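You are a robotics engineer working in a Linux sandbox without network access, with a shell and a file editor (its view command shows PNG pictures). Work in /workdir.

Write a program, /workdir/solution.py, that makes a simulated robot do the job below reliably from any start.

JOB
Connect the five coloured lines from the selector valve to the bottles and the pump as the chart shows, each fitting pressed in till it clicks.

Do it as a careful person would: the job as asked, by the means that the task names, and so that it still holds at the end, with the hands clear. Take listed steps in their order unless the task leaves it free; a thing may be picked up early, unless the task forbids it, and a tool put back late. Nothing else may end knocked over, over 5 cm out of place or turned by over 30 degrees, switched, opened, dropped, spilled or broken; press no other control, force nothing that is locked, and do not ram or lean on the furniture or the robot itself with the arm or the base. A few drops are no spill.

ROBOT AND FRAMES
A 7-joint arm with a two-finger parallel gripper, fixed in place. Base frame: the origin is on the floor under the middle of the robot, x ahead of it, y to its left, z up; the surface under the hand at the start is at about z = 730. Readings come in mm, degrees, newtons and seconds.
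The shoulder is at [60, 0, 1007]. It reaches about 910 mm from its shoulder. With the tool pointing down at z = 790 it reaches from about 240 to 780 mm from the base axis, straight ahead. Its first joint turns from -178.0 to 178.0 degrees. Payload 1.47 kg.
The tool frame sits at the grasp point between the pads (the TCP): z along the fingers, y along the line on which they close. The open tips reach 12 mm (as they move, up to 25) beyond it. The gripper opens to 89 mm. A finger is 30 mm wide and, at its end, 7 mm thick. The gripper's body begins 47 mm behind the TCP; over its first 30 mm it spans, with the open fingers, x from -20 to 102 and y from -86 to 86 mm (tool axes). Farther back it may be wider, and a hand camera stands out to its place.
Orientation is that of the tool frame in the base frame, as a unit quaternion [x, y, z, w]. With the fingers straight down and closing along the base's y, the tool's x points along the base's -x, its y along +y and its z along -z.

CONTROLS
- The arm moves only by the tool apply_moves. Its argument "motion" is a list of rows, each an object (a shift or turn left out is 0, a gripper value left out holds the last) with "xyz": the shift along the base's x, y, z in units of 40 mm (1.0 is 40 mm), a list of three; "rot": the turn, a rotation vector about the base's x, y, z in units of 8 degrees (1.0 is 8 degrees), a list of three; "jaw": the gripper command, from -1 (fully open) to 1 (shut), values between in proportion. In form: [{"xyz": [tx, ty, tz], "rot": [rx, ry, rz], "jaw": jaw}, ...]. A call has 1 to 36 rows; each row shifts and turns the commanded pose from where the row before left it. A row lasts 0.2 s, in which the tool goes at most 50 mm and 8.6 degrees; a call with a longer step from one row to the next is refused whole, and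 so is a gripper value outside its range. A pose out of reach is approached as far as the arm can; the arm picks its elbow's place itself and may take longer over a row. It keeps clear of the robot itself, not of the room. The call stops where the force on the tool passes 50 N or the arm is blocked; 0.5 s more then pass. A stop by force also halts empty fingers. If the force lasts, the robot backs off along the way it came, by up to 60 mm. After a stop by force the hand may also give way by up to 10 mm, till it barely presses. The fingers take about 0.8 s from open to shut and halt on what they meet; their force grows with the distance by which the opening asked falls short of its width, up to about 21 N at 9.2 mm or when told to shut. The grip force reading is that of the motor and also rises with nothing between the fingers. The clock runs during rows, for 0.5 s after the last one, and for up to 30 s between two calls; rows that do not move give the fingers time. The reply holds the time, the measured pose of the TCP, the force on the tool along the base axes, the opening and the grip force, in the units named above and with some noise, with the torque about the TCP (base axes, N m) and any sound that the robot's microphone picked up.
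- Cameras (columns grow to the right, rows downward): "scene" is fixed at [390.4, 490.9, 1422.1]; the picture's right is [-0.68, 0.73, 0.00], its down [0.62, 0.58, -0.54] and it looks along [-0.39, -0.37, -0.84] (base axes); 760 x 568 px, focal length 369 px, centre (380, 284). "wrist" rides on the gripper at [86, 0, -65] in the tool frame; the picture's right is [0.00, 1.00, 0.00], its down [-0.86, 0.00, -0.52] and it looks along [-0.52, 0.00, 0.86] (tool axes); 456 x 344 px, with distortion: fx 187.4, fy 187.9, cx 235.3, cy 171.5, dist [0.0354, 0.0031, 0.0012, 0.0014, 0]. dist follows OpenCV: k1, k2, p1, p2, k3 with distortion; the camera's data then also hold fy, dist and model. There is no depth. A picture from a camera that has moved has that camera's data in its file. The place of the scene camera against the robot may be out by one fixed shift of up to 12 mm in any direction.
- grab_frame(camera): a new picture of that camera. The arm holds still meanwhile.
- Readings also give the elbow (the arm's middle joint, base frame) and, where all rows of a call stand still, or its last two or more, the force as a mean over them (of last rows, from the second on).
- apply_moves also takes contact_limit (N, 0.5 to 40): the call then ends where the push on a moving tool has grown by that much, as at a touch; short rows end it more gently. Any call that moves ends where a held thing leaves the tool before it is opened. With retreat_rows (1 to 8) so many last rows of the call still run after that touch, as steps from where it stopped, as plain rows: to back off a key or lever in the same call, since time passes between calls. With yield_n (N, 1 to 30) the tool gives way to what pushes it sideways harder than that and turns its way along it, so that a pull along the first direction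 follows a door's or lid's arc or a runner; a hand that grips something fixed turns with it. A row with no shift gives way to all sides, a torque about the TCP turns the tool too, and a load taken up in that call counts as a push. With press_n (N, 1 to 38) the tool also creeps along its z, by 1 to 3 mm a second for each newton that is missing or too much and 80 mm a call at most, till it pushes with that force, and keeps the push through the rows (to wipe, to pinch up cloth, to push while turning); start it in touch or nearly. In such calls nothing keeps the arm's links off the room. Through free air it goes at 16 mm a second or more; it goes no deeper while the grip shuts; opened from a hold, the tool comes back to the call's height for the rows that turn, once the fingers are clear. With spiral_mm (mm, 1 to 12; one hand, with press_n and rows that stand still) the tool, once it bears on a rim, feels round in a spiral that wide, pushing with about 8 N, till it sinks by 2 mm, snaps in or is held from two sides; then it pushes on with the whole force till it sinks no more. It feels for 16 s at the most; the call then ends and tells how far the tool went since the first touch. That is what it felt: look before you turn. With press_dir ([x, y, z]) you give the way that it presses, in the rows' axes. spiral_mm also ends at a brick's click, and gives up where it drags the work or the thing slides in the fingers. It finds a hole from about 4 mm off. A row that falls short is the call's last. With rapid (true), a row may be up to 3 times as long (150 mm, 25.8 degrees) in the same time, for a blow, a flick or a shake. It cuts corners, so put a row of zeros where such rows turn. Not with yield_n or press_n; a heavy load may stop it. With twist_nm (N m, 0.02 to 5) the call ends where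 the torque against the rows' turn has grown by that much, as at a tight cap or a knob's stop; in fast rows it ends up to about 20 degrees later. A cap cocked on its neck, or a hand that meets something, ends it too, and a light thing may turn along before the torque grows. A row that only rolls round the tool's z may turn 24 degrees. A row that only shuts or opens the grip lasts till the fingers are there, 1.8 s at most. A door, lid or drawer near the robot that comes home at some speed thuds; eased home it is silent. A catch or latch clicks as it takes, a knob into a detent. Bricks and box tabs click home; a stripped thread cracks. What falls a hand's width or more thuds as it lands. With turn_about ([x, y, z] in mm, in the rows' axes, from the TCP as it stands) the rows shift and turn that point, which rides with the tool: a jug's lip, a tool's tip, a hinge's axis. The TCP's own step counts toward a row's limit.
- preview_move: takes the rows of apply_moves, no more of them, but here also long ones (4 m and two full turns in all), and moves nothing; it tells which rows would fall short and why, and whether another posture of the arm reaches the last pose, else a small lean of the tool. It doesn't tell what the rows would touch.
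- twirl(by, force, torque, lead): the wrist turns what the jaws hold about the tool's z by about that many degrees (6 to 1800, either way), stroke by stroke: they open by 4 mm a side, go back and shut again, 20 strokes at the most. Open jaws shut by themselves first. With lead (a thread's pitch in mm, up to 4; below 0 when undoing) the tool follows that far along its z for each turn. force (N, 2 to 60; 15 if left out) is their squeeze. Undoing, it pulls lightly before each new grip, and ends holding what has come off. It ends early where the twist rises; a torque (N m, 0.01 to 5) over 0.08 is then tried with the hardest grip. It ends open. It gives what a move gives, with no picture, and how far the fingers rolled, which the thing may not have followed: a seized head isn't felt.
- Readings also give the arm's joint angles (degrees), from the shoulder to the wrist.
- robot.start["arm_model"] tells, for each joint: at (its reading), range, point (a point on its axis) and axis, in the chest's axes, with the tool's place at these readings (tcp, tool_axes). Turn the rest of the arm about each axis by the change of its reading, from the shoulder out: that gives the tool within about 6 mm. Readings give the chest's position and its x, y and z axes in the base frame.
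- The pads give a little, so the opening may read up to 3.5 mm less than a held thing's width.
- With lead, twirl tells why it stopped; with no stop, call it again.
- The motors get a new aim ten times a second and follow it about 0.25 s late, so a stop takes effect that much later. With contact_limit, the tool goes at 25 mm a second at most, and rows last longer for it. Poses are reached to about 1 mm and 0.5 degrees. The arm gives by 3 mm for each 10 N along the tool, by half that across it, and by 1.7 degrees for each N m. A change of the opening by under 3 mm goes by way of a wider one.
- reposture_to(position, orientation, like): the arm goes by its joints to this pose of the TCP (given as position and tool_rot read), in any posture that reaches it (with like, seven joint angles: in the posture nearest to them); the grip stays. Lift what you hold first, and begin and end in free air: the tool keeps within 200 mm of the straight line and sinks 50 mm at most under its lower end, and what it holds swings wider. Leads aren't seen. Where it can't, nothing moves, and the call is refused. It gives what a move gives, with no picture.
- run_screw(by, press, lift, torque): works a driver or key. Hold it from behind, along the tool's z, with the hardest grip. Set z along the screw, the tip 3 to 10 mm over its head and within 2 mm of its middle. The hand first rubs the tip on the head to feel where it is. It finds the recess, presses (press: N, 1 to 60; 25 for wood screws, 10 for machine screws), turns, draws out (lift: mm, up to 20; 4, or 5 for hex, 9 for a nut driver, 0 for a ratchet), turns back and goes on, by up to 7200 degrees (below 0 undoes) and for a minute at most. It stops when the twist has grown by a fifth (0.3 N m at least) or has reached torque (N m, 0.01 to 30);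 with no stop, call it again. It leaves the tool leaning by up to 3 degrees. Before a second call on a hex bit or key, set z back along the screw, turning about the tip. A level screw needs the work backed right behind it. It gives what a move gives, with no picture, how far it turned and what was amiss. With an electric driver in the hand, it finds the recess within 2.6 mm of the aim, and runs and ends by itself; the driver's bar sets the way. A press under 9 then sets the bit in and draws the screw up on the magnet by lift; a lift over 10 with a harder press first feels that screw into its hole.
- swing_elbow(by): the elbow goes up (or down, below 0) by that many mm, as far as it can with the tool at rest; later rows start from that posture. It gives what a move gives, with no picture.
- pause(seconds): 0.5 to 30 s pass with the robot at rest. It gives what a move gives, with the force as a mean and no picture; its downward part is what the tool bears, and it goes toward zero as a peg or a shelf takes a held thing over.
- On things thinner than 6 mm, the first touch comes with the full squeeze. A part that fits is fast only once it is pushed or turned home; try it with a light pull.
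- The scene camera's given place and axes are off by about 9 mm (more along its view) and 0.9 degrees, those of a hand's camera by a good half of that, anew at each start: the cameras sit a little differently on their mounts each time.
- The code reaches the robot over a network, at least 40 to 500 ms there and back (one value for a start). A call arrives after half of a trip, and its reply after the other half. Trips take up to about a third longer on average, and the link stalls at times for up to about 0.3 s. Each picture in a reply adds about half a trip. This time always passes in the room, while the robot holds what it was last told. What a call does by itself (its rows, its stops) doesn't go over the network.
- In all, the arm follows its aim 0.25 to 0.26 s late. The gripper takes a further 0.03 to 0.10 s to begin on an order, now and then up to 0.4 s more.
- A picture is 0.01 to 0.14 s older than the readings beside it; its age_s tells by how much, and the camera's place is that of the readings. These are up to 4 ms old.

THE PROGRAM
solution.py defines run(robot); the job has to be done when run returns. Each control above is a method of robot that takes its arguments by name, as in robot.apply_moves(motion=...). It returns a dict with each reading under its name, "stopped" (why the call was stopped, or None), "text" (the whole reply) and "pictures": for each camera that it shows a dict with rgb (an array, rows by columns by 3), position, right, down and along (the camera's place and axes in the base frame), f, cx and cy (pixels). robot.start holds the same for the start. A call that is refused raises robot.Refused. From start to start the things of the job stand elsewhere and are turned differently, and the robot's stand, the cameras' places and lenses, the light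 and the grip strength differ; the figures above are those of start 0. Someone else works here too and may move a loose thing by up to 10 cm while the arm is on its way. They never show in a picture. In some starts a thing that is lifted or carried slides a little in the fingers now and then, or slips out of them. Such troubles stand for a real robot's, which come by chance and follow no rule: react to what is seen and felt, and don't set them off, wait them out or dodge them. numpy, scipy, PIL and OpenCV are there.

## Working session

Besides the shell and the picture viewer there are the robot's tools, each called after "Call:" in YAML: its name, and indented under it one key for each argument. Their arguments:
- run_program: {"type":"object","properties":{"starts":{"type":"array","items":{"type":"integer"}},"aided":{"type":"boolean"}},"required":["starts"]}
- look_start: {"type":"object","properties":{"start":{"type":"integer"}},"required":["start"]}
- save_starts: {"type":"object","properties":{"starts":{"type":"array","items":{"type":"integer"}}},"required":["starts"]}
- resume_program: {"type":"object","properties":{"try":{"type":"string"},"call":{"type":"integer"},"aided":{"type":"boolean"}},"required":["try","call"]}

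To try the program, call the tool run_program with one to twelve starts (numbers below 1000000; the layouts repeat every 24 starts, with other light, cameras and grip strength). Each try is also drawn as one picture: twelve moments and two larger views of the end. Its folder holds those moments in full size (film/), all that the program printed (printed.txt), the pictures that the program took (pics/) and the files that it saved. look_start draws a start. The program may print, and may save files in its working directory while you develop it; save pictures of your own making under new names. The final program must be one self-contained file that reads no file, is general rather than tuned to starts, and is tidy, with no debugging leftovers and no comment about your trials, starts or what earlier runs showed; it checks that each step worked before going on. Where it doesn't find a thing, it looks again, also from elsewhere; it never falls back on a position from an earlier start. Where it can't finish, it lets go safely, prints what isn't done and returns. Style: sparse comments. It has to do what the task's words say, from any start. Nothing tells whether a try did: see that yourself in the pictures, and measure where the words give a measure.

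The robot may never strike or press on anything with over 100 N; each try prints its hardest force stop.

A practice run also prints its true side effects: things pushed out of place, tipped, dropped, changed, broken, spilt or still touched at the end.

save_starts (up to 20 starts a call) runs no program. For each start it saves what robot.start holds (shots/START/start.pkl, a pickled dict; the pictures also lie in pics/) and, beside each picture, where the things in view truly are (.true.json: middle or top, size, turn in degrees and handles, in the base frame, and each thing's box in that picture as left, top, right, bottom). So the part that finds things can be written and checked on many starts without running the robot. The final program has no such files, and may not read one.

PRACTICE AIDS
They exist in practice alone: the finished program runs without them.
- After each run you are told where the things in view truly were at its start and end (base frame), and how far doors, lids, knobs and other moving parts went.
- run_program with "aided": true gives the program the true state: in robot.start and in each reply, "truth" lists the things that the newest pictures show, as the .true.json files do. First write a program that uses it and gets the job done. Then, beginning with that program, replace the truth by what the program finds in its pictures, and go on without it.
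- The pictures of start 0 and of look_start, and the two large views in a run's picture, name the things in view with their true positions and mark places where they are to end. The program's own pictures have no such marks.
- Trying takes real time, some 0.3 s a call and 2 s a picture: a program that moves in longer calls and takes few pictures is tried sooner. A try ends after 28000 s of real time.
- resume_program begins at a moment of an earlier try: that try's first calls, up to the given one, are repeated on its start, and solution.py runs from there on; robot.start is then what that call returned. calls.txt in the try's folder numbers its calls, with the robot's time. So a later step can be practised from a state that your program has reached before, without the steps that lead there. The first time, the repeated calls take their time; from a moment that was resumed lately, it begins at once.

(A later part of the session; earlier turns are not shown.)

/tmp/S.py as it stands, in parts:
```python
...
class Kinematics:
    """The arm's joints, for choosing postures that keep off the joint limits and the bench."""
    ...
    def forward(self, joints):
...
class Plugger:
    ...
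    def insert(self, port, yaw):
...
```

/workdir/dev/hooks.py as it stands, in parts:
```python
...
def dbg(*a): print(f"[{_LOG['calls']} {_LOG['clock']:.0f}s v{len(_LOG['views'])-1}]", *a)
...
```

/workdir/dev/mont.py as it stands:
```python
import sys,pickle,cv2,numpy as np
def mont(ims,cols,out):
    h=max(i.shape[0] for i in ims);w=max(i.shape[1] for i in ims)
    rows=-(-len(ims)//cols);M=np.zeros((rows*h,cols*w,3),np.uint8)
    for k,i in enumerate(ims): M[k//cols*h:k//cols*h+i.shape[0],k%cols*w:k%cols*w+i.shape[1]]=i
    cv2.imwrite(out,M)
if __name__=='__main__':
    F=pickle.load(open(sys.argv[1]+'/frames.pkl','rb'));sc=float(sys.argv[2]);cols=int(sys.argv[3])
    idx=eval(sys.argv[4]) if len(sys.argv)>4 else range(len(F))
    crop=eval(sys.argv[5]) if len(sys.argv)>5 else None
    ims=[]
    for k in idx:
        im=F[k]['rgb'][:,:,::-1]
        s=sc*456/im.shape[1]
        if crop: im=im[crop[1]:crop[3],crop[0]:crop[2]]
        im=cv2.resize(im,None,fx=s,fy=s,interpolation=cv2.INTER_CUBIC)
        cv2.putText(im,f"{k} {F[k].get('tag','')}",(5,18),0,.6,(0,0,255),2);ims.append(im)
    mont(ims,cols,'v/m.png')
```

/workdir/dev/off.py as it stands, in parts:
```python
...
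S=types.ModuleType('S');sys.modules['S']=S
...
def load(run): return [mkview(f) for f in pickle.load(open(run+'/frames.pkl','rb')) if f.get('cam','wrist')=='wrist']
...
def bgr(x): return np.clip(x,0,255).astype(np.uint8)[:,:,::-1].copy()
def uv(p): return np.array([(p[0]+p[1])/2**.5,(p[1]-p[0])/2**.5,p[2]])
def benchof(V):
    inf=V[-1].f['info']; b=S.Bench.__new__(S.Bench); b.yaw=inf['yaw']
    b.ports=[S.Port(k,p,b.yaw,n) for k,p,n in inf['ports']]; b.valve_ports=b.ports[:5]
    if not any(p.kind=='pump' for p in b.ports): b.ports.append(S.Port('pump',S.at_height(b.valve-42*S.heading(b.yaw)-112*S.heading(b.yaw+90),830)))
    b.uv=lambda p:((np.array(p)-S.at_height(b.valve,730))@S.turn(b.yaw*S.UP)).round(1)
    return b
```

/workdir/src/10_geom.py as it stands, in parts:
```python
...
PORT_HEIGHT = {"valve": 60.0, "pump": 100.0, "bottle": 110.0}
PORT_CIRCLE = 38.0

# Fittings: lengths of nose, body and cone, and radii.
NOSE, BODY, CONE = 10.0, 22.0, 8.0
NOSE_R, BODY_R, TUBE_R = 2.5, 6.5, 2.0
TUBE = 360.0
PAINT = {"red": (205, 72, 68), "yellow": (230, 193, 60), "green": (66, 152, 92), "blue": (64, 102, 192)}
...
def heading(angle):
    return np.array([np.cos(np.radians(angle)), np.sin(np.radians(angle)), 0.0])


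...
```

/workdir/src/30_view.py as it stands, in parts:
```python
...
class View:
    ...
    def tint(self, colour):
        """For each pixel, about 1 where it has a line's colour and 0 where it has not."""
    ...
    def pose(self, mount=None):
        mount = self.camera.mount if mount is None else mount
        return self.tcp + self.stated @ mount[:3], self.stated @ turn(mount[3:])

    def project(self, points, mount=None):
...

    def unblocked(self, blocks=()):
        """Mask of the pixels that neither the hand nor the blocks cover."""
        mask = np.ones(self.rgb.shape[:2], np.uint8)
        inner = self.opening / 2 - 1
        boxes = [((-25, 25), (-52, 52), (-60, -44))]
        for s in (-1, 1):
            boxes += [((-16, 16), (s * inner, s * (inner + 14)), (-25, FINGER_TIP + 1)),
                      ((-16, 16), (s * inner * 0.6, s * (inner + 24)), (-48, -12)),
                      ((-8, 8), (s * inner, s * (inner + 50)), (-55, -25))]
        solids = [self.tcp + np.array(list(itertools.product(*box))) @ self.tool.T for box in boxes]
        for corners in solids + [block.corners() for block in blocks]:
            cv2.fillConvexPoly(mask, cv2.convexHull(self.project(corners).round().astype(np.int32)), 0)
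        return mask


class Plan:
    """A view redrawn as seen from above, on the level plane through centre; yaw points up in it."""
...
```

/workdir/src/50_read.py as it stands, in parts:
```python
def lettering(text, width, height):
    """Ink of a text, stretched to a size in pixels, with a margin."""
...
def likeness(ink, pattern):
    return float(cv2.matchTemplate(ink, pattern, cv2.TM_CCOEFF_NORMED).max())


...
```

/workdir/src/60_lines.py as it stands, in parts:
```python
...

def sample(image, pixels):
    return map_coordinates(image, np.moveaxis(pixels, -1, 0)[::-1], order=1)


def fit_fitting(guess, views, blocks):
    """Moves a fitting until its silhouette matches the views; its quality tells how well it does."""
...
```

```bash
cd /workdir && head -c 600 runs/014_start16/calls.txt; for s in 16 19 7; do grep -n -B2 -A4 -m1 REFUSED runs/014_start$s/printed.txt | cut -c1-200; done; python3 - <<'E'
import pickle
for s,c in ((16,127),(19,146),(7,300)):
    N=pickle.load(open(f'/workdir/runs/014_start{s}/log.pkl','rb'))['notes']
    for n in N:
        if c-3<=n[0]<=c+4: print(s,n[0],n[1],n[3],n[4],n[6])
E
```

```text
1 1.2 s reposture_to
2 2.4 s reposture_to
3 3.5 s reposture_to
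4 4.7 s reposture_to
5 6.0 s reposture_to
6 7.2 s pause
7 7.4 s grab_frame
8 8.9 s reposture_to
9 10.7 s reposture_to
10 11.7 s reposture_to
11 12.7 s reposture_to
12 14.4 s reposture_to
13 15.6 s pause
14 15.8 s grab_frame
15 17.1 s reposture_to
16 18.8 s reposture_to
17 20.0 s reposture_to
18 21.1 s reposture_to
19 22.3 s reposture_to
20 23.4 s pause
21 23.6 s grab_frame
22 25.2 s reposture_to
23 26.4 s reposture_to
24 27.7 s reposture_to
25 29.1 s reposture_to
26 30.2 s pause
27 30.4 s grab_frame
28 32.2 s reposture_to
29 33.5 s13-[118 136s v16] touch [-0.34 -0.29 -0.05] [-0.33  0.18  1.22]
14-[121 139s v17] grasp [ 0.56 -0.59  0.05] [-0.1  -0.26 -0.03] 12.4
15:[127 148s v17] REFUSED reposture_to it found no way there; nothing moved
16-[128 151s v17] REFUSED reposture_to it found no way there; nothing moved
17-[129 153s v17] TROUBLE the hand was held up on its way
18-Traceback (most recent call last):
19-  File "solution.py", line 862, in run
14-[137 202s v20] touch [ 0.02 -0.21 -0.35] [-0.24  0.09  0.74]
15-[140 205s v21] grasp [ 0.12 -0.01 -0.35] [ 0.18 -0.03  0.04] 12.7
16:[146 216s v21] REFUSED reposture_to it found no way there; nothing moved
17-[165 254s v22] heard snap
18-[165 254s v22] press [0. 0.] -0.4/0.0 0.9/0.4 2.6/2.2 3.5/3.3 5.1/4.7 5.5/6.3 6.3/8.2 7.2/10.9 10.6/8.5 [-0.43 -0.52]
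19-[169 260s v22] pull [-1.1  -0.08 -5.03] 0.3
20-[175 271s v22] home [-1.75 -2.34 10.83] -0.9
33-[294 362s v32] grasp [-0.17  0.27 -0.03] [-0.04 -0.08  0.13] 12.5
34-[300 370s v32] posture [ 19.   2.  53. 149.  56.   3. -63.] [40.7, 1.2, 31.6, 148.5, 55.2, 3.2, -61.8]
35:[300 370s v32] REFUSED reposture_to it found no way there; nothing moved
36-[301 373s v32] REFUSED reposture_to it found no way there; nothing moved
37-[302 376s v32] REFUSED reposture_to it found no way there; nothing moved
38-[303 376s v32] TROUBLE the hand was held up on its way
39-[304 378s v32] heard thud
16 124 reposture_to [250.9, 247.8, 810.1] [0.6, -0.1, 0.2] [36.2, -11.4, 20.2, 157.8, -4.4, 35.8, -62.5]
16 125 reposture_to [245.2, 290.8, 816.4] [0.8, 0.5, 0.9] [28.7, -10.5, 28.8, 156.3, 18.8, 30.6, -66.8]
16 126 reposture_to [239.8, 332.9, 822.7] [0.2, 0.1, -0.4] [21.2, -9.9, 41.9, 156.5, 48.8, 21.4, -75.0]
16 127 reposture_to [234.0, 375.7, 828.3] [0.4, 0.2, -0.3] [18.1, -2.9, 55.3, 150.9, 96.7, 5.5, -101.5]
16 128 apply_moves [227.6, 418.6, 834.4] [0.03, 0.22, -0.28] [-20.1, -27.8, 98.5, 145.7, 140.7, 17.5, -113.5]
16 129 apply_moves [226.8, 439.1, 837.6] [0.7, -0.2, -1.0] [-24.7, -29.1, 103.5, 141.0, 169.8, 14.5, -135.3]
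16 130 apply_moves [226.8, 439.1, 837.5] [0.2, 0.21, 0.02] [-24.4, -29.4, 103.3, 141.4, 170.1, 15.2, -135.3]
19 143 reposture_to [319.7, 189.1, 810.3] [-0.5, 0.2, -0.2] [84.9, -14.2, -48.2, 156.3, -29.2, 37.9, -57.1]
19 144 reposture_to [308.8, 235.6, 816.2] [0.0, 0.8, -0.6] [93.5, -15.3, -55.4, 156.0, -14.4, 31.5, -54.4]
19 145 reposture_to [298.3, 281.8, 822.4] [-0.2, 0.3, 0.2] [102.8, -18.0, -62.4, 159.8, -4.6, 17.0, -47.9]
19 146 reposture_to [286.7, 328.3, 828.2] [-0.1, -0.5, 0.5] [122.5, -18.4, -73.7, 164.8, 8.9, -6.5, -42.6]
19 147 apply_moves [277.0, 374.3, 834.2] [0.27, 0.0, -0.54] [170.1, -21.7, -108.1, 165.1, 18.2, -38.9, -32.1]
19 148 reposture_to [265.0, 420.8, 840.3] [0.2, -0.7, -0.2] [94.3, 24.2, -19.1, 159.5, 18.9, -56.7, 9.8]
19 149 reposture_to [253.9, 467.0, 847.2] [0.0, 1.0, -0.4] [96.3, 38.8, -4.8, 140.9, 53.2, -67.2, 1.6]
19 150 pause [254.1, 466.9, 847.4] [-0.51, 0.06, -0.21] [96.3, 38.8, -4.8, 141.0, 53.2, -67.2, 1.6]
7 297 reposture_to [250.8, 368.7, 814.5] [0.0, 0.4, -0.9] [51.3, 6.4, 12.7, 137.0, -8.1, 39.7, -51.0]
7 298 reposture_to [249.3, 385.5, 824.1] [0.7, 0.4, -0.1] [38.1, 3.9, 24.3, 140.6, 5.6, 31.3, -49.6]
7 299 reposture_to [246.7, 402.8, 834.2] [0.5, 0.5, -0.1] [37.9, 1.0, 26.6, 146.0, 25.1, 18.8, -51.8]
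7 300 reposture_to [245.0, 419.2, 844.3] [0.8, 0.1, -0.1] [40.7, 1.2, 31.6, 148.5, 55.2, 3.2, -61.8]
7 301 apply_moves [243.0, 436.3, 853.8] [-0.16, 0.11, -0.01] [91.5, 6.6, -22.1, 132.0, 171.2, -1.5, -166.6]
7 302 apply_moves [241.0, 452.5, 865.7] [0.01, 0.04, -0.16] [155.0, 31.5, -78.1, 134.7, 174.0, 6.1, -134.0]
7 303 apply_moves [241.0, 452.5, 865.7] [-0.7, 0.7, -1.4] [154.9, 31.5, -78.1, 134.7, 174.0, 6.1, -134.0]
7 304 apply_moves [241.0, 452.5, 865.7] [0.02, -0.12, -0.14] [154.9, 31.5, -78.1, 134.7, 174.0, 6.1, -134.0]
```

```bash
cd /workdir && cat > dev/t.py <<'E'
from off import *
def seg(p,a,b):
    t=np.clip((p-a)@(b-a)/((b-a)@(b-a)),0,1); return np.linalg.norm(p-a-t[...,None]*(b-a),axis=-1)
for s,c in ((16,127),(19,146),(7,300),(2,-9),(3,-9),(9,-9)):
    st=pickle.load(open(f'shots/{s}/start.pkl','rb')); K=S.Kinematics(st)
    if s==16: print(st['arm_model'])
    N=pickle.load(open(f'/workdir/runs/014_start{s}/log.pkl','rb'))['notes']
    tcp,tool,P,A=K.forward(np.array([n[6] for n in N]))
    sh=K.shoulder
    r=lambda p:np.hypot(*(p-sh)[:2])
    for n,t,R,p in zip(N,tcp,tool,P):
        if c-2<=n[0]<=c+3 or r(p[5])<200: print(s,n[0],n[1][:5],'wrist r %.0f dz %.0f'%(r(p[5]),p[5][2]-sh[2]),'j7 r %.0f dz %.0f'%(r(p[6]),p[6][2]-sh[2]),'tcp r %.0f'%r(t),'tilt %.0f'%np.degrees(np.arccos(-R[2,2])),np.round(n[6]))
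    print('shoulder',sh, ((P[0,5]-tcp[0])@tool[0]),((P[0,6]-tcp[0])@tool[0]))
E
python3 dev/t.py
```

```text
{'at': [91.04, -14.78, 0.27, 117.54, 0.07, 77.24, -88.71], 'range': [[-175.0, 175.0], [-116.0, 118.0], [-175.0, 175.0], [-3.0, 181.0], [-175.0, 175.0], [-95.0, 178.0], [-175.0, 175.0]], 'point': [[60.0, 0.0, 0.0], [60.0, 0.0, 0.0], [61.4, -74.8, 283.3], [60.2, -24.0, 296.7], [52.2, 327.1, 296.7], [52.2, 327.1, 296.7], [50.5, 403.1, 199.7]], 'axis': [[0.0, 0.0, 1.0], [-0.9998, -0.0182, 0.0], [0.0046, -0.2551, 0.9669], [-0.9997, -0.0227, -0.0012], [-0.0219, 0.9751, -0.2208], [-0.9998, -0.0225, 0.0], [0.0, 0.0001, -1.0]], 'slides': [False, False, False, False, False, False, False], 'tcp': [50.5, 403.1, 49.9], 'tool_axes': [[-1.0, 0.0, 0.0], [0.0, 1.0, 0.0001], [0.0, 0.0001, -1.0]]}
16 55 repos wrist r 192 dz 121 j7 r 296 dz 72 tcp r 380 tilt 35 [ 70. -40. -28. 163. -50.  26.  45.]
16 56 repos wrist r 199 dz 81 j7 r 291 dz 34 tcp r 379 tilt 36 [ 65. -36. -41. 165. -65.  16.  45.]
16 60 repos wrist r 198 dz 81 j7 r 291 dz 34 tcp r 379 tilt 36 [ 63. -36. -39. 166. -63.  15.  44.]
16 125 repos wrist r 256 dz 52 j7 r 335 dz -41 tcp r 345 tilt 6 [ 29. -10.  29. 156.  19.  31. -67.]
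16 126 repos wrist r 257 dz 43 j7 r 339 dz -43 tcp r 378 tilt 19 [ 21. -10.  42. 156.  49.  21. -75.]
16 127 repos wrist r 286 dz 40 j7 r 339 dz -51 tcp r 414 tilt 31 [  18.   -3.   55.  151.   97.    6. -102.]
16 128 apply wrist r 313 dz 26 j7 r 347 dz -65 tcp r 451 tilt 44 [ -20.  -28.   98.  146.  141.   18. -114.]
16 129 apply wrist r 336 dz 29 j7 r 357 dz -74 tcp r 470 tilt 51 [ -25.  -29.  104.  141.  170.   14. -135.]
16 130 apply wrist r 334 dz 27 j7 r 356 dz -76 tcp r 470 tilt 51 [ -24.  -29.  103.  141.  170.   15. -135.]
shoulder [  60.1   -0.3 1006.9] [ -19.02  -73.6  -246.8 ] [   0.     0.  -149.8]
19 47 repos wrist r 194 dz -64 j7 r 312 dz -30 tcp r 451 tilt 68 [ 62.  11.  -1. 168.   0. -67.   0.]
19 48 repos wrist r 193 dz -108 j7 r 312 dz -74 tcp r 451 tilt 68 [ 61.  25.  -1. 164.   0. -77.   0.]
19 49 pause wrist r 194 dz -107 j7 r 312 dz -74 tcp r 451 tilt 68 [ 61.  25.  -1. 164.   0. -77.   0.]
19 51 repos wrist r 194 dz -64 j7 r 313 dz -30 tcp r 452 tilt 68 [ 61.  11.  -0. 167.   1. -67.   0.]
19 98 repos wrist r 152 dz 234 j7 r 263 dz 181 tcp r 335 tilt 31 [ 81. -53.  -7. 153. -25.  54.  40.]
19 99 repos wrist r 107 dz 231 j7 r 216 dz 181 tcp r 293 tilt 31 [ 79. -67. -13. 158. -28.  62.  32.]
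19 100 pause wrist r 107 dz 231 j7 r 217 dz 181 tcp r 293 tilt 31 [ 79. -67. -13. 158. -28.  62.  32.]
19 102 repos wrist r 127 dz 234 j7 r 238 dz 180 tcp r 309 tilt 31 [ 80. -59.  -3. 155. -22.  58.  40.]
19 103 repos wrist r 168 dz 239 j7 r 275 dz 181 tcp r 338 tilt 31 [ 85. -48.   3. 150. -22.  56.  50.]
19 124 repos wrist r 188 dz 156 j7 r 290 dz 91 tcp r 359 tilt 31 [113. -44. -23. 160. -48.  44.  63.]
19 125 repos wrist r 182 dz 160 j7 r 274 dz 93 tcp r 326 tilt 20 [110. -54. -34. 160. -39.  52.  29.]
19 126 repos wrist r 197 dz 171 j7 r 277 dz 89 tcp r 302 tilt 11 [100. -51. -36. 156. -28.  60.  -4.]
19 144 repos wrist r 258 dz 51 j7 r 336 dz -42 tcp r 342 tilt 5 [ 94. -15. -55. 156. -14.  32. -54.]
19 145 repos wrist r 241 dz 33 j7 r 335 dz -42 tcp r 370 tilt 19 [103. -18. -62. 160.  -5.  17. -48.]
19 146 repos wrist r 218 dz 3 j7 r 329 dz -51 tcp r 399 tilt 31 [122. -18. -74. 165.   9.  -6. -43.]
19 147 apply wrist r 212 dz -42 j7 r 329 dz -66 tcp r 433 tilt 44 [ 170.  -22. -108.  165.   18.  -39.  -32.]
19 148 repos wrist r 226 dz -96 j7 r 346 dz -85 tcp r 468 tilt 57 [ 94.  24. -19. 160.  19. -57.  10.]
19 149 repos wrist r 304 dz -146 j7 r 389 dz -108 tcp r 506 tilt 70 [ 96.  39.  -5. 141.  53. -67.   2.]
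19 542 repos wrist r 193 dz 148 j7 r 301 dz 90 tcp r 369 tilt 30 [ 90. -38.  -4. 160. -26.  34.  44.]
19 613 repos wrist r 192 dz 77 j7 r 306 dz 38 tcp r 416 tilt 52 [ 90. -39. -43. 167.  44. -12. -70.]
shoulder [  59.9    0.  1007.3] [ -31.75  -69.01 -246.9 ] [   0.    -0.  -149.8]
7 106 repos wrist r 165 dz 146 j7 r 273 dz 92 tcp r 361 tilt 41 [ 88. -48. -14. 164. -55.  37.  68.]
7 107 pause wrist r 165 dz 146 j7 r 273 dz 91 tcp r 361 tilt 41 [ 88. -47. -14. 164. -55.  37.  68.]
7 109 apply wrist r 165 dz 146 j7 r 273 dz 91 tcp r 361 tilt 41 [ 88. -47. -14. 164. -55.  37.  68.]
7 110 repos wrist r 177 dz 148 j7 r 280 dz 95 tcp r 357 tilt 31 [ 93. -49. -27. 162. -43.  38.  38.]
7 196 repos wrist r 163 dz 145 j7 r 271 dz 91 tcp r 360 tilt 41 [ 87. -48. -14. 165. -54.  36.  68.]
7 197 pause wrist r 164 dz 145 j7 r 272 dz 91 tcp r 361 tilt 41 [ 87. -48. -13. 165. -54.  36.  68.]
7 199 apply wrist r 164 dz 145 j7 r 272 dz 91 tcp r 360 tilt 41 [ 87. -48. -13. 165. -54.  36.  68.]
7 276 repos wrist r 162 dz 143 j7 r 272 dz 91 tcp r 361 tilt 41 [ 84. -47. -11. 165. -52.  34.  66.]
7 277 pause wrist r 163 dz 143 j7 r 272 dz 90 tcp r 361 tilt 41 [ 84. -47. -10. 165. -52.  34.  66.]
7 279 apply wrist r 163 dz 143 j7 r 272 dz 90 tcp r 361 tilt 41 [ 84. -47. -10. 165. -52.  34.  66.]
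7 280 repos wrist r 182 dz 143 j7 r 290 dz 94 tcp r 368 tilt 31 [ 85. -44. -20. 162. -33.  32.  31.]
7 298 repos wrist r 334 dz 57 j7 r 417 dz -34 tcp r 430 tilt 6 [ 38.   4.  24. 141.   6.  31. -50.]
7 299 repos wrist r 309 dz 48 j7 r 404 dz -30 tcp r 444 tilt 18 [ 38.   1.  27. 146.  25.  19. -52.]
7 300 repos wrist r 298 dz 36 j7 r 388 dz -31 tcp r 459 tilt 29 [ 41.   1.  32. 148.  55.   3. -62.]
7 301 apply wrist r 370 dz 82 j7 r 376 dz -39 tcp r 473 tilt 40 [  92.    7.  -22.  132.  171.   -2. -167.]
7 302 apply wrist r 363 dz 54 j7 r 376 dz -48 tcp r 487 tilt 52 [ 155.   32.  -78.  135.  174.    6. -134.]
7 303 apply wrist r 363 dz 54 j7 r 376 dz -48 tcp r 487 tilt 52 [ 155.   32.  -78.  135.  174.    6. -134.]
shoulder [  60.    0. 1007.] [ -31.32  -69.16 -246.8 ] [  -0.    -0.  -149.8]
2 106 repos wrist r 192 dz 145 j7 r 299 dz 86 tcp r 382 tilt 41 [ 85. -38.  -4. 160. -51.  33.  75.]
2 107 repos wrist r 152 dz 135 j7 r 260 dz 85 tcp r 352 tilt 41 [ 84. -51. -17. 168. -56.  34.  63.]
2 108 repos wrist r 134 dz 124 j7 r 238 dz 85 tcp r 336 tilt 41 [ 76. -63. -29. 172. -57.  36.  46.]
2 109 pause wrist r 134 dz 124 j7 r 239 dz 86 tcp r 336 tilt 41 [ 76. -63. -29. 172. -57.  36.  46.]
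2 111 apply wrist r 134 dz 124 j7 r 239 dz 86 tcp r 336 tilt 41 [ 76. -63. -29. 172. -57.  36.  46.]
2 112 repos wrist r 164 dz 137 j7 r 265 dz 91 tcp r 341 tilt 31 [ 78. -56. -32. 166. -36.  38.  14.]
2 190 repos wrist r 190 dz 143 j7 r 299 dz 85 tcp r 382 tilt 41 [ 81. -38.   0. 161. -48.  31.  72.]
2 191 repos wrist r 151 dz 135 j7 r 259 dz 85 tcp r 351 tilt 41 [ 84. -52. -17. 168. -56.  35.  62.]
2 192 repos wrist r 135 dz 124 j7 r 239 dz 86 tcp r 336 tilt 41 [ 77. -63. -29. 171. -57.  36.  46.]
2 193 pause wrist r 135 dz 124 j7 r 239 dz 85 tcp r 336 tilt 41 [ 77. -62. -29. 171. -57.  36.  46.]
2 195 apply wrist r 135 dz 124 j7 r 239 dz 85 tcp r 336 tilt 41 [ 77. -62. -29. 171. -57.  36.  46.]
2 196 repos wrist r 191 dz 155 j7 r 294 dz 91 tcp r 360 tilt 29 [ 85. -41. -16. 159. -40.  41.  58.]
2 267 repos wrist r 191 dz 144 j7 r 300 dz 86 tcp r 382 tilt 41 [ 81. -38.   0. 161. -47.  31.  71.]
2 268 repos wrist r 152 dz 136 j7 r 260 dz 86 tcp r 352 tilt 41 [ 84. -52. -18. 168. -56.  35.  63.]
2 269 repos wrist r 134 dz 123 j7 r 238 dz 86 tcp r 336 tilt 41 [ 76. -63. -28. 172. -56.  36.  45.]
2 270 pause wrist r 134 dz 124 j7 r 239 dz 86 tcp r 336 tilt 41 [ 76. -62. -28. 172. -56.  36.  45.]
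2 272 apply wrist r 134 dz 124 j7 r 239 dz 86 tcp r 336 tilt 41 [ 76. -62. -28. 172. -56.  36.  45.]
2 273 repos wrist r 134 dz 124 j7 r 239 dz 86 tcp r 336 tilt 41 [ 76. -62. -28. 172. -56.  36.  45.]
2 274 apply wrist r 134 dz 124 j7 r 239 dz 86 tcp r 336 tilt 41 [ 76. -62. -28. 172. -56.  36.  45.]
2 286 repos wrist r 193 dz 146 j7 r 299 dz 85 tcp r 382 tilt 41 [ 87. -38.  -6. 160. -53.  34.  75.]
2 287 repos wrist r 152 dz 135 j7 r 260 dz 85 tcp r 352 tilt 41 [ 84. -51. -18. 168. -56.  35.  64.]
2 288 repos wrist r 135 dz 124 j7 r 239 dz 85 tcp r 336 tilt 41 [ 77. -63. -29. 172. -58.  36.  47.]
2 289 pause wrist r 135 dz 124 j7 r 239 dz 85 tcp r 337 tilt 41 [ 77. -63. -29. 171. -58.  36.  47.]
2 291 apply wrist r 135 dz 124 j7 r 239 dz 85 tcp r 337 tilt 41 [ 77. -63. -29. 171. -58.  36.  46.]
2 292 repos wrist r 175 dz 136 j7 r 275 dz 91 tcp r 351 tilt 31 [ 81. -54. -36. 164. -40.  36.  16.]
2 373 repos wrist r 192 dz 146 j7 r 299 dz 85 tcp r 382 tilt 41 [ 88. -38.  -7. 160. -54.  34.  76.]
2 374 repos wrist r 153 dz 136 j7 r 260 dz 85 tcp r 352 tilt 41 [ 86. -52. -19. 167. -57.  36.  64.]
2 375 repos wrist r 137 dz 125 j7 r 239 dz 85 tcp r 336 tilt 41 [ 80. -64. -32. 171. -62.  39.  49.]
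2 376 pause wrist r 137 dz 126 j7 r 239 dz 86 tcp r 337 tilt 41 [ 81. -64. -32. 171. -61.  39.  49.]
2 378 apply wrist r 137 dz 126 j7 r 239 dz 86 tcp r 337 tilt 41 [ 81. -64. -32. 171. -61.  39.  49.]
2 379 repos wrist r 199 dz 158 j7 r 302 dz 92 tcp r 365 tilt 29 [ 78. -39. -16. 158. -39.  42.  58.]
2 499 repos wrist r 189 dz 142 j7 r 298 dz 85 tcp r 381 tilt 41 [ 80. -38.   0. 161. -48.  30.  72.]
2 500 repos wrist r 152 dz 135 j7 r 260 dz 85 tcp r 352 tilt 41 [ 84. -52. -18. 168. -56.  34.  63.]
2 501 repos wrist r 134 dz 124 j7 r 239 dz 86 tcp r 336 tilt 41 [ 76. -62. -28. 172. -56.  36.  45.]
2 502 pause wrist r 134 dz 124 j7 r 239 dz 85 tcp r 336 tilt 41 [ 76. -62. -28. 172. -56.  36.  45.]
2 504 apply wrist r 134 dz 124 j7 r 239 dz 85 tcp r 336 tilt 41 [ 76. -62. -28. 172. -56.  36.  45.]
2 585 repos wrist r 193 dz 145 j7 r 300 dz 85 tcp r 382 tilt 41 [ 85. -38.  -4. 160. -51.  33.  74.]
2 586 repos wrist r 151 dz 135 j7 r 260 dz 85 tcp r 351 tilt 41 [ 84. -52. -17. 168. -56.  35.  63.]
2 587 repos wrist r 135 dz 124 j7 r 239 dz 85 tcp r 336 tilt 41 [ 77. -62. -29. 172. -57.  36.  46.]
2 588 pause wrist r 134 dz 124 j7 r 239 dz 85 tcp r 336 tilt 41 [ 76. -62. -29. 172. -57.  36.  46.]
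2 590 apply wrist r 134 dz 124 j7 r 239 dz 85 tcp r 336 tilt 41 [ 76. -62. -29. 172. -57.  36.  46.]
2 591 repos wrist r 194 dz 138 j7 r 301 dz 91 tcp r 375 tilt 30 [ 77. -42. -27. 161. -29.  30.  14.]
2 672 repos wrist r 191 dz 142 j7 r 300 dz 85 tcp r 382 tilt 41 [ 80. -38.   1. 161. -48.  31.  72.]
2 673 repos wrist r 152 dz 135 j7 r 260 dz 85 tcp r 351 tilt 41 [ 84. -52. -17. 168. -56.  35.  63.]
2 674 repos wrist r 134 dz 123 j7 r 239 dz 85 tcp r 336 tilt 41 [ 76. -62. -28. 172. -57.  35.  46.]
2 675 pause wrist r 134 dz 123 j7 r 239 dz 85 tcp r 337 tilt 41 [ 76. -62. -28. 172. -57.  36.  46.]
2 677 apply wrist r 134 dz 124 j7 r 239 dz 85 tcp r 337 tilt 41 [ 76. -62. -28. 172. -57.  36.  46.]
2 678 repos wrist r 191 dz 134 j7 r 295 dz 89 tcp r 370 tilt 31 [ 77. -46. -33. 162. -31.  31.   7.]
2 770 repos wrist r 192 dz 146 j7 r 300 dz 86 tcp r 382 tilt 41 [ 85. -38.  -4. 160. -51.  33.  74.]
2 771 repos wrist r 152 dz 135 j7 r 260 dz 85 tcp r 352 tilt 41 [ 84. -51. -17. 168. -56.  34.  63.]
2 772 repos wrist r 135 dz 124 j7 r 239 dz 86 tcp r 336 tilt 41 [ 77. -62. -29. 171. -57.  36.  46.]
2 773 pause wrist r 135 dz 125 j7 r 239 dz 86 tcp r 337 tilt 41 [ 77. -62. -29. 171. -57.  36.  46.]
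2 775 apply wrist r 135 dz 125 j7 r 239 dz 86 tcp r 337 tilt 41 [ 77. -62. -29. 171. -57.  36.  46.]
2 776 repos wrist r 187 dz 157 j7 r 290 dz 93 tcp r 351 tilt 26 [ 75. -43. -18. 160. -34.  42.  47.]
2 847 repos wrist r 192 dz 145 j7 r 299 dz 86 tcp r 382 tilt 41 [ 85. -38.  -4. 160. -51.  33.  74.]
2 848 repos wrist r 151 dz 136 j7 r 260 dz 86 tcp r 352 tilt 41 [ 84. -52. -17. 168. -56.  35.  62.]
2 849 repos wrist r 135 dz 124 j7 r 239 dz 86 tcp r 336 tilt 41 [ 76. -62. -29. 171. -57.  36.  46.]
2 850 pause wrist r 135 dz 124 j7 r 239 dz 86 tcp r 336 tilt 41 [ 77. -62. -29. 171. -57.  36.  46.]
shoulder [  60.     0.  1006.9] [  29.26  -70.2  -246.7 ] [  -0.     0.  -149.7]
3 106 repos wrist r 177 dz 142 j7 r 285 dz 85 tcp r 370 tilt 41 [ 85. -42.  -8. 163. -52.  34.  71.]
3 107 repos wrist r 143 dz 132 j7 r 250 dz 85 tcp r 344 tilt 41 [ 83. -56. -21. 169. -57.  36.  59.]
3 108 pause wrist r 143 dz 132 j7 r 250 dz 85 tcp r 344 tilt 41 [ 83. -56. -21. 169. -57.  36.  59.]
3 110 apply wrist r 143 dz 132 j7 r 250 dz 85 tcp r 344 tilt 41 [ 83. -56. -21. 169. -57.  36.  59.]
3 111 repos wrist r 165 dz 140 j7 r 265 dz 90 tcp r 342 tilt 31 [ 89. -56. -32. 165. -45.  40.  30.]
3 112 repos wrist r 193 dz 156 j7 r 290 dz 92 tcp r 340 tilt 21 [ 86. -46. -31. 159. -24.  45.   0.]
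3 189 repos wrist r 176 dz 141 j7 r 285 dz 85 tcp r 370 tilt 41 [ 82. -42.  -5. 163. -50.  32.  70.]
3 190 repos wrist r 143 dz 132 j7 r 250 dz 84 tcp r 344 tilt 41 [ 83. -56. -21. 169. -57.  36.  59.]
3 191 pause wrist r 143 dz 132 j7 r 250 dz 84 tcp r 344 tilt 41 [ 83. -56. -21. 169. -57.  36.  59.]
3 193 apply wrist r 143 dz 132 j7 r 250 dz 84 tcp r 344 tilt 41 [ 83. -56. -21. 169. -57.  36.  59.]
3 265 repos wrist r 176 dz 141 j7 r 285 dz 84 tcp r 370 tilt 41 [ 82. -42.  -5. 163. -51.  32.  71.]
3 266 repos wrist r 142 dz 132 j7 r 250 dz 84 tcp r 344 tilt 41 [ 83. -56. -21. 169. -58.  36.  59.]
3 267 pause wrist r 142 dz 132 j7 r 250 dz 84 tcp r 344 tilt 41 [ 83. -56. -21. 169. -57.  36.  59.]
3 269 apply wrist r 143 dz 133 j7 r 250 dz 85 tcp r 344 tilt 41 [ 83. -56. -21. 169. -57.  36.  59.]
3 270 repos wrist r 143 dz 133 j7 r 250 dz 85 tcp r 344 tilt 41 [ 83. -56. -21. 169. -57.  36.  59.]
3 271 apply wrist r 143 dz 133 j7 r 250 dz 85 tcp r 344 tilt 41 [ 83. -56. -21. 169. -57.  36.  59.]
3 284 repos wrist r 180 dz 145 j7 r 285 dz 85 tcp r 370 tilt 41 [ 92. -43. -13. 162. -57.  37.  75.]
3 285 repos wrist r 144 dz 134 j7 r 250 dz 85 tcp r 344 tilt 41 [ 86. -57. -24. 169. -60.  39.  61.]
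3 286 pause wrist r 145 dz 134 j7 r 251 dz 85 tcp r 344 tilt 41 [ 86. -56. -23. 169. -60.  39.  61.]
3 288 apply wrist r 145 dz 134 j7 r 251 dz 85 tcp r 344 tilt 41 [ 86. -56. -23. 169. -60.  39.  61.]
3 289 repos wrist r 170 dz 137 j7 r 273 dz 89 tcp r 351 tilt 32 [ 85. -51. -30. 165. -41.  36.  28.]
3 369 repos wrist r 179 dz 144 j7 r 285 dz 85 tcp r 371 tilt 41 [ 90. -42. -12. 162. -56.  36.  74.]
3 370 repos wrist r 143 dz 132 j7 r 249 dz 84 tcp r 344 tilt 41 [ 85. -57. -23. 169. -59.  38.  60.]
3 371 pause wrist r 143 dz 133 j7 r 250 dz 85 tcp r 344 tilt 41 [ 85. -57. -23. 169. -59.  38.  60.]
3 373 apply wrist r 143 dz 133 j7 r 250 dz 85 tcp r 344 tilt 41 [ 85. -57. -23. 169. -59.  38.  60.]
3 448 repos wrist r 175 dz 140 j7 r 284 dz 84 tcp r 370 tilt 41 [ 82. -42.  -4. 164. -50.  32.  70.]
3 449 repos wrist r 143 dz 133 j7 r 250 dz 85 tcp r 344 tilt 41 [ 83. -56. -21. 169. -57.  36.  59.]
3 450 pause wrist r 143 dz 133 j7 r 250 dz 85 tcp r 344 tilt 41 [ 83. -56. -21. 169. -57.  36.  59.]
3 452 apply wrist r 143 dz 133 j7 r 250 dz 85 tcp r 344 tilt 41 [ 83. -56. -21. 169. -57.  36.  59.]
3 542 repos wrist r 176 dz 141 j7 r 285 dz 85 tcp r 370 tilt 41 [ 82. -42.  -5. 163. -50.  32.  70.]
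3 543 repos wrist r 143 dz 131 j7 r 250 dz 84 tcp r 344 tilt 41 [ 83. -56. -21. 169. -57.  36.  59.]
3 544 pause wrist r 143 dz 132 j7 r 250 dz 84 tcp r 344 tilt 41 [ 83. -56. -21. 169. -57.  36.  59.]
3 546 apply wrist r 143 dz 132 j7 r 250 dz 84 tcp r 344 tilt 41 [ 83. -56. -21. 169. -57.  36.  59.]
3 616 repos wrist r 176 dz 140 j7 r 285 dz 84 tcp r 370 tilt 41 [ 82. -42.  -5. 163. -50.  32.  70.]
3 617 repos wrist r 143 dz 132 j7 r 250 dz 85 tcp r 343 tilt 41 [ 83. -56. -21. 169. -57.  36.  59.]
3 618 pause wrist r 143 dz 133 j7 r 251 dz 85 tcp r 344 tilt 41 [ 83. -56. -21. 169. -57.  36.  59.]
3 620 apply wrist r 143 dz 133 j7 r 250 dz 85 tcp r 344 tilt 41 [ 83. -56. -21. 169. -57.  36.  59.]
3 621 repos wrist r 192 dz 131 j7 r 299 dz 87 tcp r 378 tilt 32 [ 81. -42. -28. 162. -32.  27.  17.]
3 741 repos wrist r 178 dz 142 j7 r 286 dz 85 tcp r 371 tilt 41 [ 85. -42.  -8. 163. -53.  34.  72.]
3 742 repos wrist r 142 dz 131 j7 r 250 dz 84 tcp r 343 tilt 41 [ 82. -56. -21. 170. -57.  36.  59.]
3 743 pause wrist r 143 dz 132 j7 r 250 dz 85 tcp r 344 tilt 41 [ 82. -56. -20. 169. -57.  36.  59.]
3 745 apply wrist r 143 dz 132 j7 r 250 dz 84 tcp r 344 tilt 41 [ 82. -55. -20. 169. -57.  36.  59.]
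3 1010 repos wrist r 176 dz 140 j7 r 285 dz 85 tcp r 370 tilt 41 [ 82. -42.  -4. 163. -49.  32.  70.]
3 1011 repos wrist r 143 dz 132 j7 r 250 dz 85 tcp r 344 tilt 41 [ 83. -56. -21. 169. -57.  36.  59.]
3 1012 pause wrist r 143 dz 133 j7 r 250 dz 86 tcp r 344 tilt 41 [ 83. -56. -21. 169. -57.  36.  59.]
shoulder [  60.    -0.1 1007. ] [   5.7   -75.78 -246.8 ] [  -0.     0.  -149.8]
9 112 repos wrist r 188 dz 235 j7 r 299 dz 181 tcp r 368 tilt 31 [ 80. -43.  -3. 148. -24.  50.  43.]
9 113 pause wrist r 189 dz 236 j7 r 299 dz 181 tcp r 368 tilt 31 [ 80. -43.  -3. 148. -24.  50.  43.]
9 138 repos wrist r 175 dz 140 j7 r 284 dz 84 tcp r 370 tilt 41 [ 82. -42.  -5. 164. -51.  32.  70.]
9 139 repos wrist r 143 dz 131 j7 r 250 dz 85 tcp r 344 tilt 41 [ 83. -56. -22. 169. -58.  36.  58.]
9 140 pause wrist r 143 dz 132 j7 r 250 dz 85 tcp r 345 tilt 41 [ 83. -56. -22. 169. -58.  36.  58.]
9 142 apply wrist r 143 dz 132 j7 r 250 dz 85 tcp r 345 tilt 41 [ 83. -56. -22. 169. -58.  36.  58.]
9 143 repos wrist r 170 dz 140 j7 r 270 dz 91 tcp r 346 tilt 31 [ 90. -55. -33. 164. -45.  40.  30.]
9 221 repos wrist r 176 dz 140 j7 r 285 dz 85 tcp r 370 tilt 41 [ 82. -42.  -6. 163. -50.  32.  69.]
9 222 repos wrist r 143 dz 131 j7 r 250 dz 84 tcp r 344 tilt 41 [ 83. -56. -22. 169. -58.  36.  59.]
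9 223 pause wrist r 144 dz 132 j7 r 250 dz 85 tcp r 345 tilt 41 [ 83. -56. -22. 169. -58.  36.  59.]
9 225 apply wrist r 144 dz 132 j7 r 250 dz 85 tcp r 345 tilt 41 [ 83. -56. -22. 169. -58.  36.  59.]
9 301 repos wrist r 176 dz 141 j7 r 284 dz 84 tcp r 370 tilt 41 [ 84. -42.  -8. 163. -52.  33.  71.]
9 302 repos wrist r 144 dz 131 j7 r 250 dz 84 tcp r 345 tilt 41 [ 83. -56. -23. 169. -58.  36.  58.]
9 303 pause wrist r 144 dz 131 j7 r 251 dz 84 tcp r 345 tilt 41 [ 83. -56. -22. 169. -58.  36.  59.]
9 305 apply wrist r 143 dz 131 j7 r 250 dz 84 tcp r 344 tilt 41 [ 83. -56. -22. 169. -58.  36.  59.]
9 386 repos wrist r 176 dz 140 j7 r 285 dz 85 tcp r 370 tilt 41 [ 82. -42.  -5. 163. -50.  32.  70.]
9 387 repos wrist r 143 dz 132 j7 r 250 dz 84 tcp r 344 tilt 41 [ 83. -56. -22. 169. -58.  36.  59.]
9 388 pause wrist r 144 dz 132 j7 r 250 dz 84 tcp r 345 tilt 41 [ 83. -56. -22. 169. -58.  36.  59.]
9 390 apply wrist r 143 dz 132 j7 r 250 dz 85 tcp r 345 tilt 41 [ 83. -56. -22. 169. -58.  36.  59.]
9 391 repos wrist r 189 dz 144 j7 r 294 dz 92 tcp r 366 tilt 29 [ 84. -43. -25. 161. -33.  34.  25.]
9 609 repos wrist r 178 dz 144 j7 r 284 dz 85 tcp r 370 tilt 41 [ 89. -43. -11. 163. -56.  36.  73.]
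9 610 repos wrist r 143 dz 133 j7 r 250 dz 85 tcp r 344 tilt 41 [ 84. -57. -23. 169. -59.  38.  59.]
9 611 pause wrist r 144 dz 133 j7 r 250 dz 85 tcp r 345 tilt 41 [ 84. -56. -23. 169. -59.  37.  60.]
9 613 apply wrist r 144 dz 133 j7 r 250 dz 85 tcp r 345 tilt 41 [ 84. -56. -23. 169. -59.  37.  60.]
9 614 repos wrist r 178 dz 137 j7 r 282 dz 90 tcp r 360 tilt 31 [ 85. -48. -30. 163. -39.  34.  26.]
9 697 repos wrist r 178 dz 143 j7 r 284 dz 85 tcp r 370 tilt 41 [ 89. -43. -12. 163. -56.  35.  73.]
9 698 repos wrist r 144 dz 132 j7 r 250 dz 85 tcp r 344 tilt 41 [ 85. -56. -23. 169. -59.  37.  60.]
9 699 pause wrist r 144 dz 133 j7 r 250 dz 85 tcp r 344 tilt 41 [ 85. -56. -23. 169. -59.  38.  60.]
9 701 apply wrist r 144 dz 133 j7 r 250 dz 85 tcp r 344 tilt 41 [ 85. -56. -23. 169. -59.  38.  60.]
shoulder [  59.7   -0.1 1007. ] [ -26.37  -71.33 -246.8 ] [  -0.     0.  -149.8]
```

```bash
cd /workdir && cat >> src/50_read.py <<'E'
def chart_bars(view):
    """The chart's coloured bars from the top down, each as its colour and the rays to its two ends."""
    options = []
    for colour in PAINT:
        count, blobs = cv2.connectedComponents((view.tint(colour) > 0.4).astype(np.uint8))
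        options.append([])
        for blob in range(1, count):
            pixels = np.argwhere(blobs == blob)[:, ::-1]
            width, height = np.ptp(pixels, axis=0)
            if width > 30 and height < 0.7 * width and 0.04 < len(pixels) / width ** 2 < 0.2:
                share = (pixels[:, 0] - pixels[:, 0].min()) / width
                options[-1].append((colour, view.rays([pixels[share < 0.12].mean(0), pixels[share > 0.88].mean(0)])))

    def crookedness(bars):
        ends = np.array([rays for _, rays in bars])
        return np.linalg.svd((ends - ends.mean(0)).transpose(1, 0, 2), compute_uv=False)[:, 1].sum()

    return sorted(min(itertools.product(*options), key=crookedness, default=[]), key=lambda bar: bar[1][0, 1])


def inked_part(ink):
    """The writing cut out of a patch; None if it runs over the patch's edge."""
    x, y, w, h = cv2.boundingRect((ink > (ink.max() + np.median(ink)) / 2).astype(np.uint8))
    whole = x > 0 and x + w < ink.shape[1] and w > 2 * h > 0
    return ink[y:y + h, x:x + w] - np.median(ink) if whole else None


def read_chart(view):
    """The chart's rows as (colour, valve port, picture of the other port's name); empty if unsure."""
    bars = chart_bars(view)
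    origin, axes = view.pose()
    ink = (255 - view.rgb[..., 1] * view.unblocked()).astype(np.float32)
    digits = [[lettering(d, round(w * (0.8 if d == "1" else 1)), h) for w, h in ((13, 20), (15, 23))] for d in "12345"]
    best = (0.6, [])
    for white in range(5 if bars else 0):
        corners = np.float32([(x, row) for row in range(5) if row != white for x in (0, 1)])
        mapping = cv2.findHomography(corners, np.vstack([rays for _, rays in bars]))[0]

        def patch(row, left, right):
            grid = np.stack(np.meshgrid(np.arange(left, right, 1 / 140), row + np.linspace(-0.45, 0.45, 52)), -1)
            rays = cv2.perspectiveTransform(grid, mapping)
            return sample(ink, view.project(origin + 100 * (rays @ axes[:, :2].T + axes[:, 2])), 255)

        numbers = [patch(row, -0.36, -0.12) for row in range(5)]
        table = np.array([[max(likeness(number, size) for size in digit) for digit in digits] for number in numbers])
        rows, order = linear_sum_assignment(table, maximize=True)
        colours = [colour for colour, _ in bars]
        colours.insert(white, "white")
        words = [inked_part(patch(row, 1.11, 2.02)) for row in rows]
        dbg('chart', white, table[rows, order], order, [w is not None for w in words])
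        if table[rows, order].min() > best[0] and all(word is not None for word in words):
            best = (table[rows, order].min(), [(c, str(k + 1), w) for c, k, w in zip(colours, order, words)])
    return best[1]


def label_likeness(view, port, word):
    """How well the label beside a port matches a word's picture."""
    offset, width = LABEL[port.kind]
    plan = Plan(view, port.point + offset * heading(port.yaw), width / 2, width / 100, port.yaw)
    ink = -plan.rgb[31:70, :, 1]
    return max(likeness(ink, cv2.GaussianBlur(np.pad(cv2.resize(word, size, interpolation=cv2.INTER_AREA), 2), (0, 0), 1))
               for size in itertools.product(range(60, 97, 3), range(14, 29, 2)))


E
python3 - <<'E'
import os
os.chdir('/workdir')
p='src/10_geom.py';s=open(p).read()
s=s.replace('''PORT_CIRCLE = 38.0
''','''PORT_CIRCLE = 38.0

# Labels: how far behind its port each lies, and its width.
LABEL = {"pump": (41.5, 54.0), "bottle": (-17.0, 37.0)}
''')
open(p,'w').write(s)
p='src/60_lines.py';s=open(p).read()
s=s.replace('''def sample(image, pixels):
    return map_coordinates(image, np.moveaxis(pixels, -1, 0)[::-1], order=1)


''','')
open(p,'w').write(s)
p='src/30_view.py';s=open(p).read()
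s=s.replace('''    def unblocked(self''','''    def rays(self, pixels):
        """Where the pixels' rays meet the plane one unit before the camera."""
        return cv2.undistortPoints(((np.array(pixels) - self.middle) / self.focal)[:, None], np.eye(3), self.dist)[:, 0]

    def unblocked(self''')
s+='''def sample(image, pixels, outside=0):
    return map_coordinates(image, np.moveaxis(pixels, -1, 0)[::-1], order=1, cval=outside)


'''
open(p,'w').write(s)
E
cat > dev/t2.py <<'E'
from off import *
ims=[]
for r in sys.argv[1:]:
    V=load(r); b=benchof(V)
    v=[v for v in V if v.f['info'].get('step')=='chart'][0]
    S.dbg=lambda *a:print(*a) if a[2].min()>.35 else None
    rows=S.read_chart(v); print(r,[(c,k) for c,k,w in rows])
    if not rows: continue
    ports=sorted(b.ports[5:],key=lambda p:b.uv(p.point)[1])
    T=[]
    for p in ports:
        w=min(V[:V.index(v)],key=lambda w:np.linalg.norm(w.pose()[0]-p.point))
        T.append([S.label_likeness(w,p,x[2]) for x in rows])
        o,wd=S.LABEL[p.kind]; ims.append(bgr(S.Plan(w,p.point+o*S.heading(p.yaw),wd/2,wd/100,p.yaw).rgb[31:70]))
    ims+=[bgr(np.dstack([x[2]]*3)) for x in rows]
    print(np.array(T))
mont(ims,10,'v/m.png')
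E
python3 dev/t2.py runs/014_start{2,3,7,9,16,19}
```

```text
chart 1 [0.66 0.37 0.66 0.87 0.53] [0 4 1 3 2] [False, False, False, False, False]
chart 2 [0.85 0.9  0.81 0.92 0.85] [0 1 2 3 4] [False, False, False, False, False]
chart 3 [0.79 0.54 0.43 0.37 0.4 ] [0 4 1 3 2] [False, False, True, False, False]
runs/014_start2 []
chart 1 [0.64 0.64 0.75 0.89 0.36] [0 1 2 3 4] [False, False, False, False, False]
chart 2 [0.88 0.91 0.85 0.94 0.83] [0 1 2 3 4] [False, False, False, False, True]
runs/014_start3 []
chart 1 [0.65 0.5  0.4  0.89 0.46] [0 1 4 3 2] [False, False, False, False, False]
chart 2 [0.83 0.92 0.83 0.96 0.88] [0 1 2 3 4] [True, True, True, False, False]
runs/014_start7 []
chart 1 [0.46 0.6  0.52 0.81 0.42] [0 4 1 3 2] [False, False, False, False, False]
chart 2 [0.85 0.93 0.81 0.93 0.86] [0 1 2 3 4] [True, True, True, True, True]
runs/014_start9 [('blue', '1'), ('red', '2'), ('white', '3'), ('yellow', '4'), ('green', '5')]
[[0.6  0.51 0.45 0.88 0.53]
 [0.58 0.51 0.5  0.55 0.88]
 [0.12 0.17 0.18 0.13 0.11]
 [0.39 0.93 0.5  0.44 0.42]
 [0.9  0.49 0.54 0.62 0.69]]
chart 1 [0.58 0.58 0.59 0.83 0.41] [0 4 1 3 2] [False, False, False, False, False]
chart 2 [0.84 0.93 0.81 0.93 0.88] [0 1 2 3 4] [True, True, True, True, True]
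runs/014_start16 [('blue', '1'), ('red', '2'), ('white', '3'), ('yellow', '4'), ('green', '5')]
[[0.62 0.53 0.42 0.93 0.52]
 [0.62 0.48 0.5  0.51 0.9 ]
 [0.42 0.85 0.96 0.48 0.48]
 [0.38 0.94 0.46 0.39 0.42]
 [0.95 0.49 0.52 0.6  0.64]]
chart 1 [0.66 0.48 0.61 0.9  0.48] [0 1 4 3 2] [False, False, False, False, False]
chart 2 [0.86 0.91 0.83 0.95 0.85] [0 1 2 3 4] [False, False, False, False, True]
runs/014_start19 []
```

View /workdir/v/m.png

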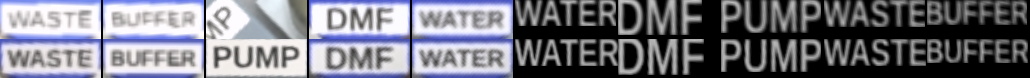

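```bash
cd /workdir && cat > dev/t.py <<'E'
from off import *
ims=[]
for r in sys.argv[1:]:
    V=load(r); v=[v for v in V if v.f['info'].get('step')=='chart'][0]
    got=[]; S.inked_part=lambda ink:got.append(ink)
    S.read_chart(v); ims+=[np.pad(bgr(np.dstack([255-g]*3)),((2,2),(2,2),(0,0))) for g in got[10:15]]
mont(ims,10,'v/m.png')
E
python3 dev/t.py runs/014_start{2,3,7,9,16,19}
```

```text
(no output)
```

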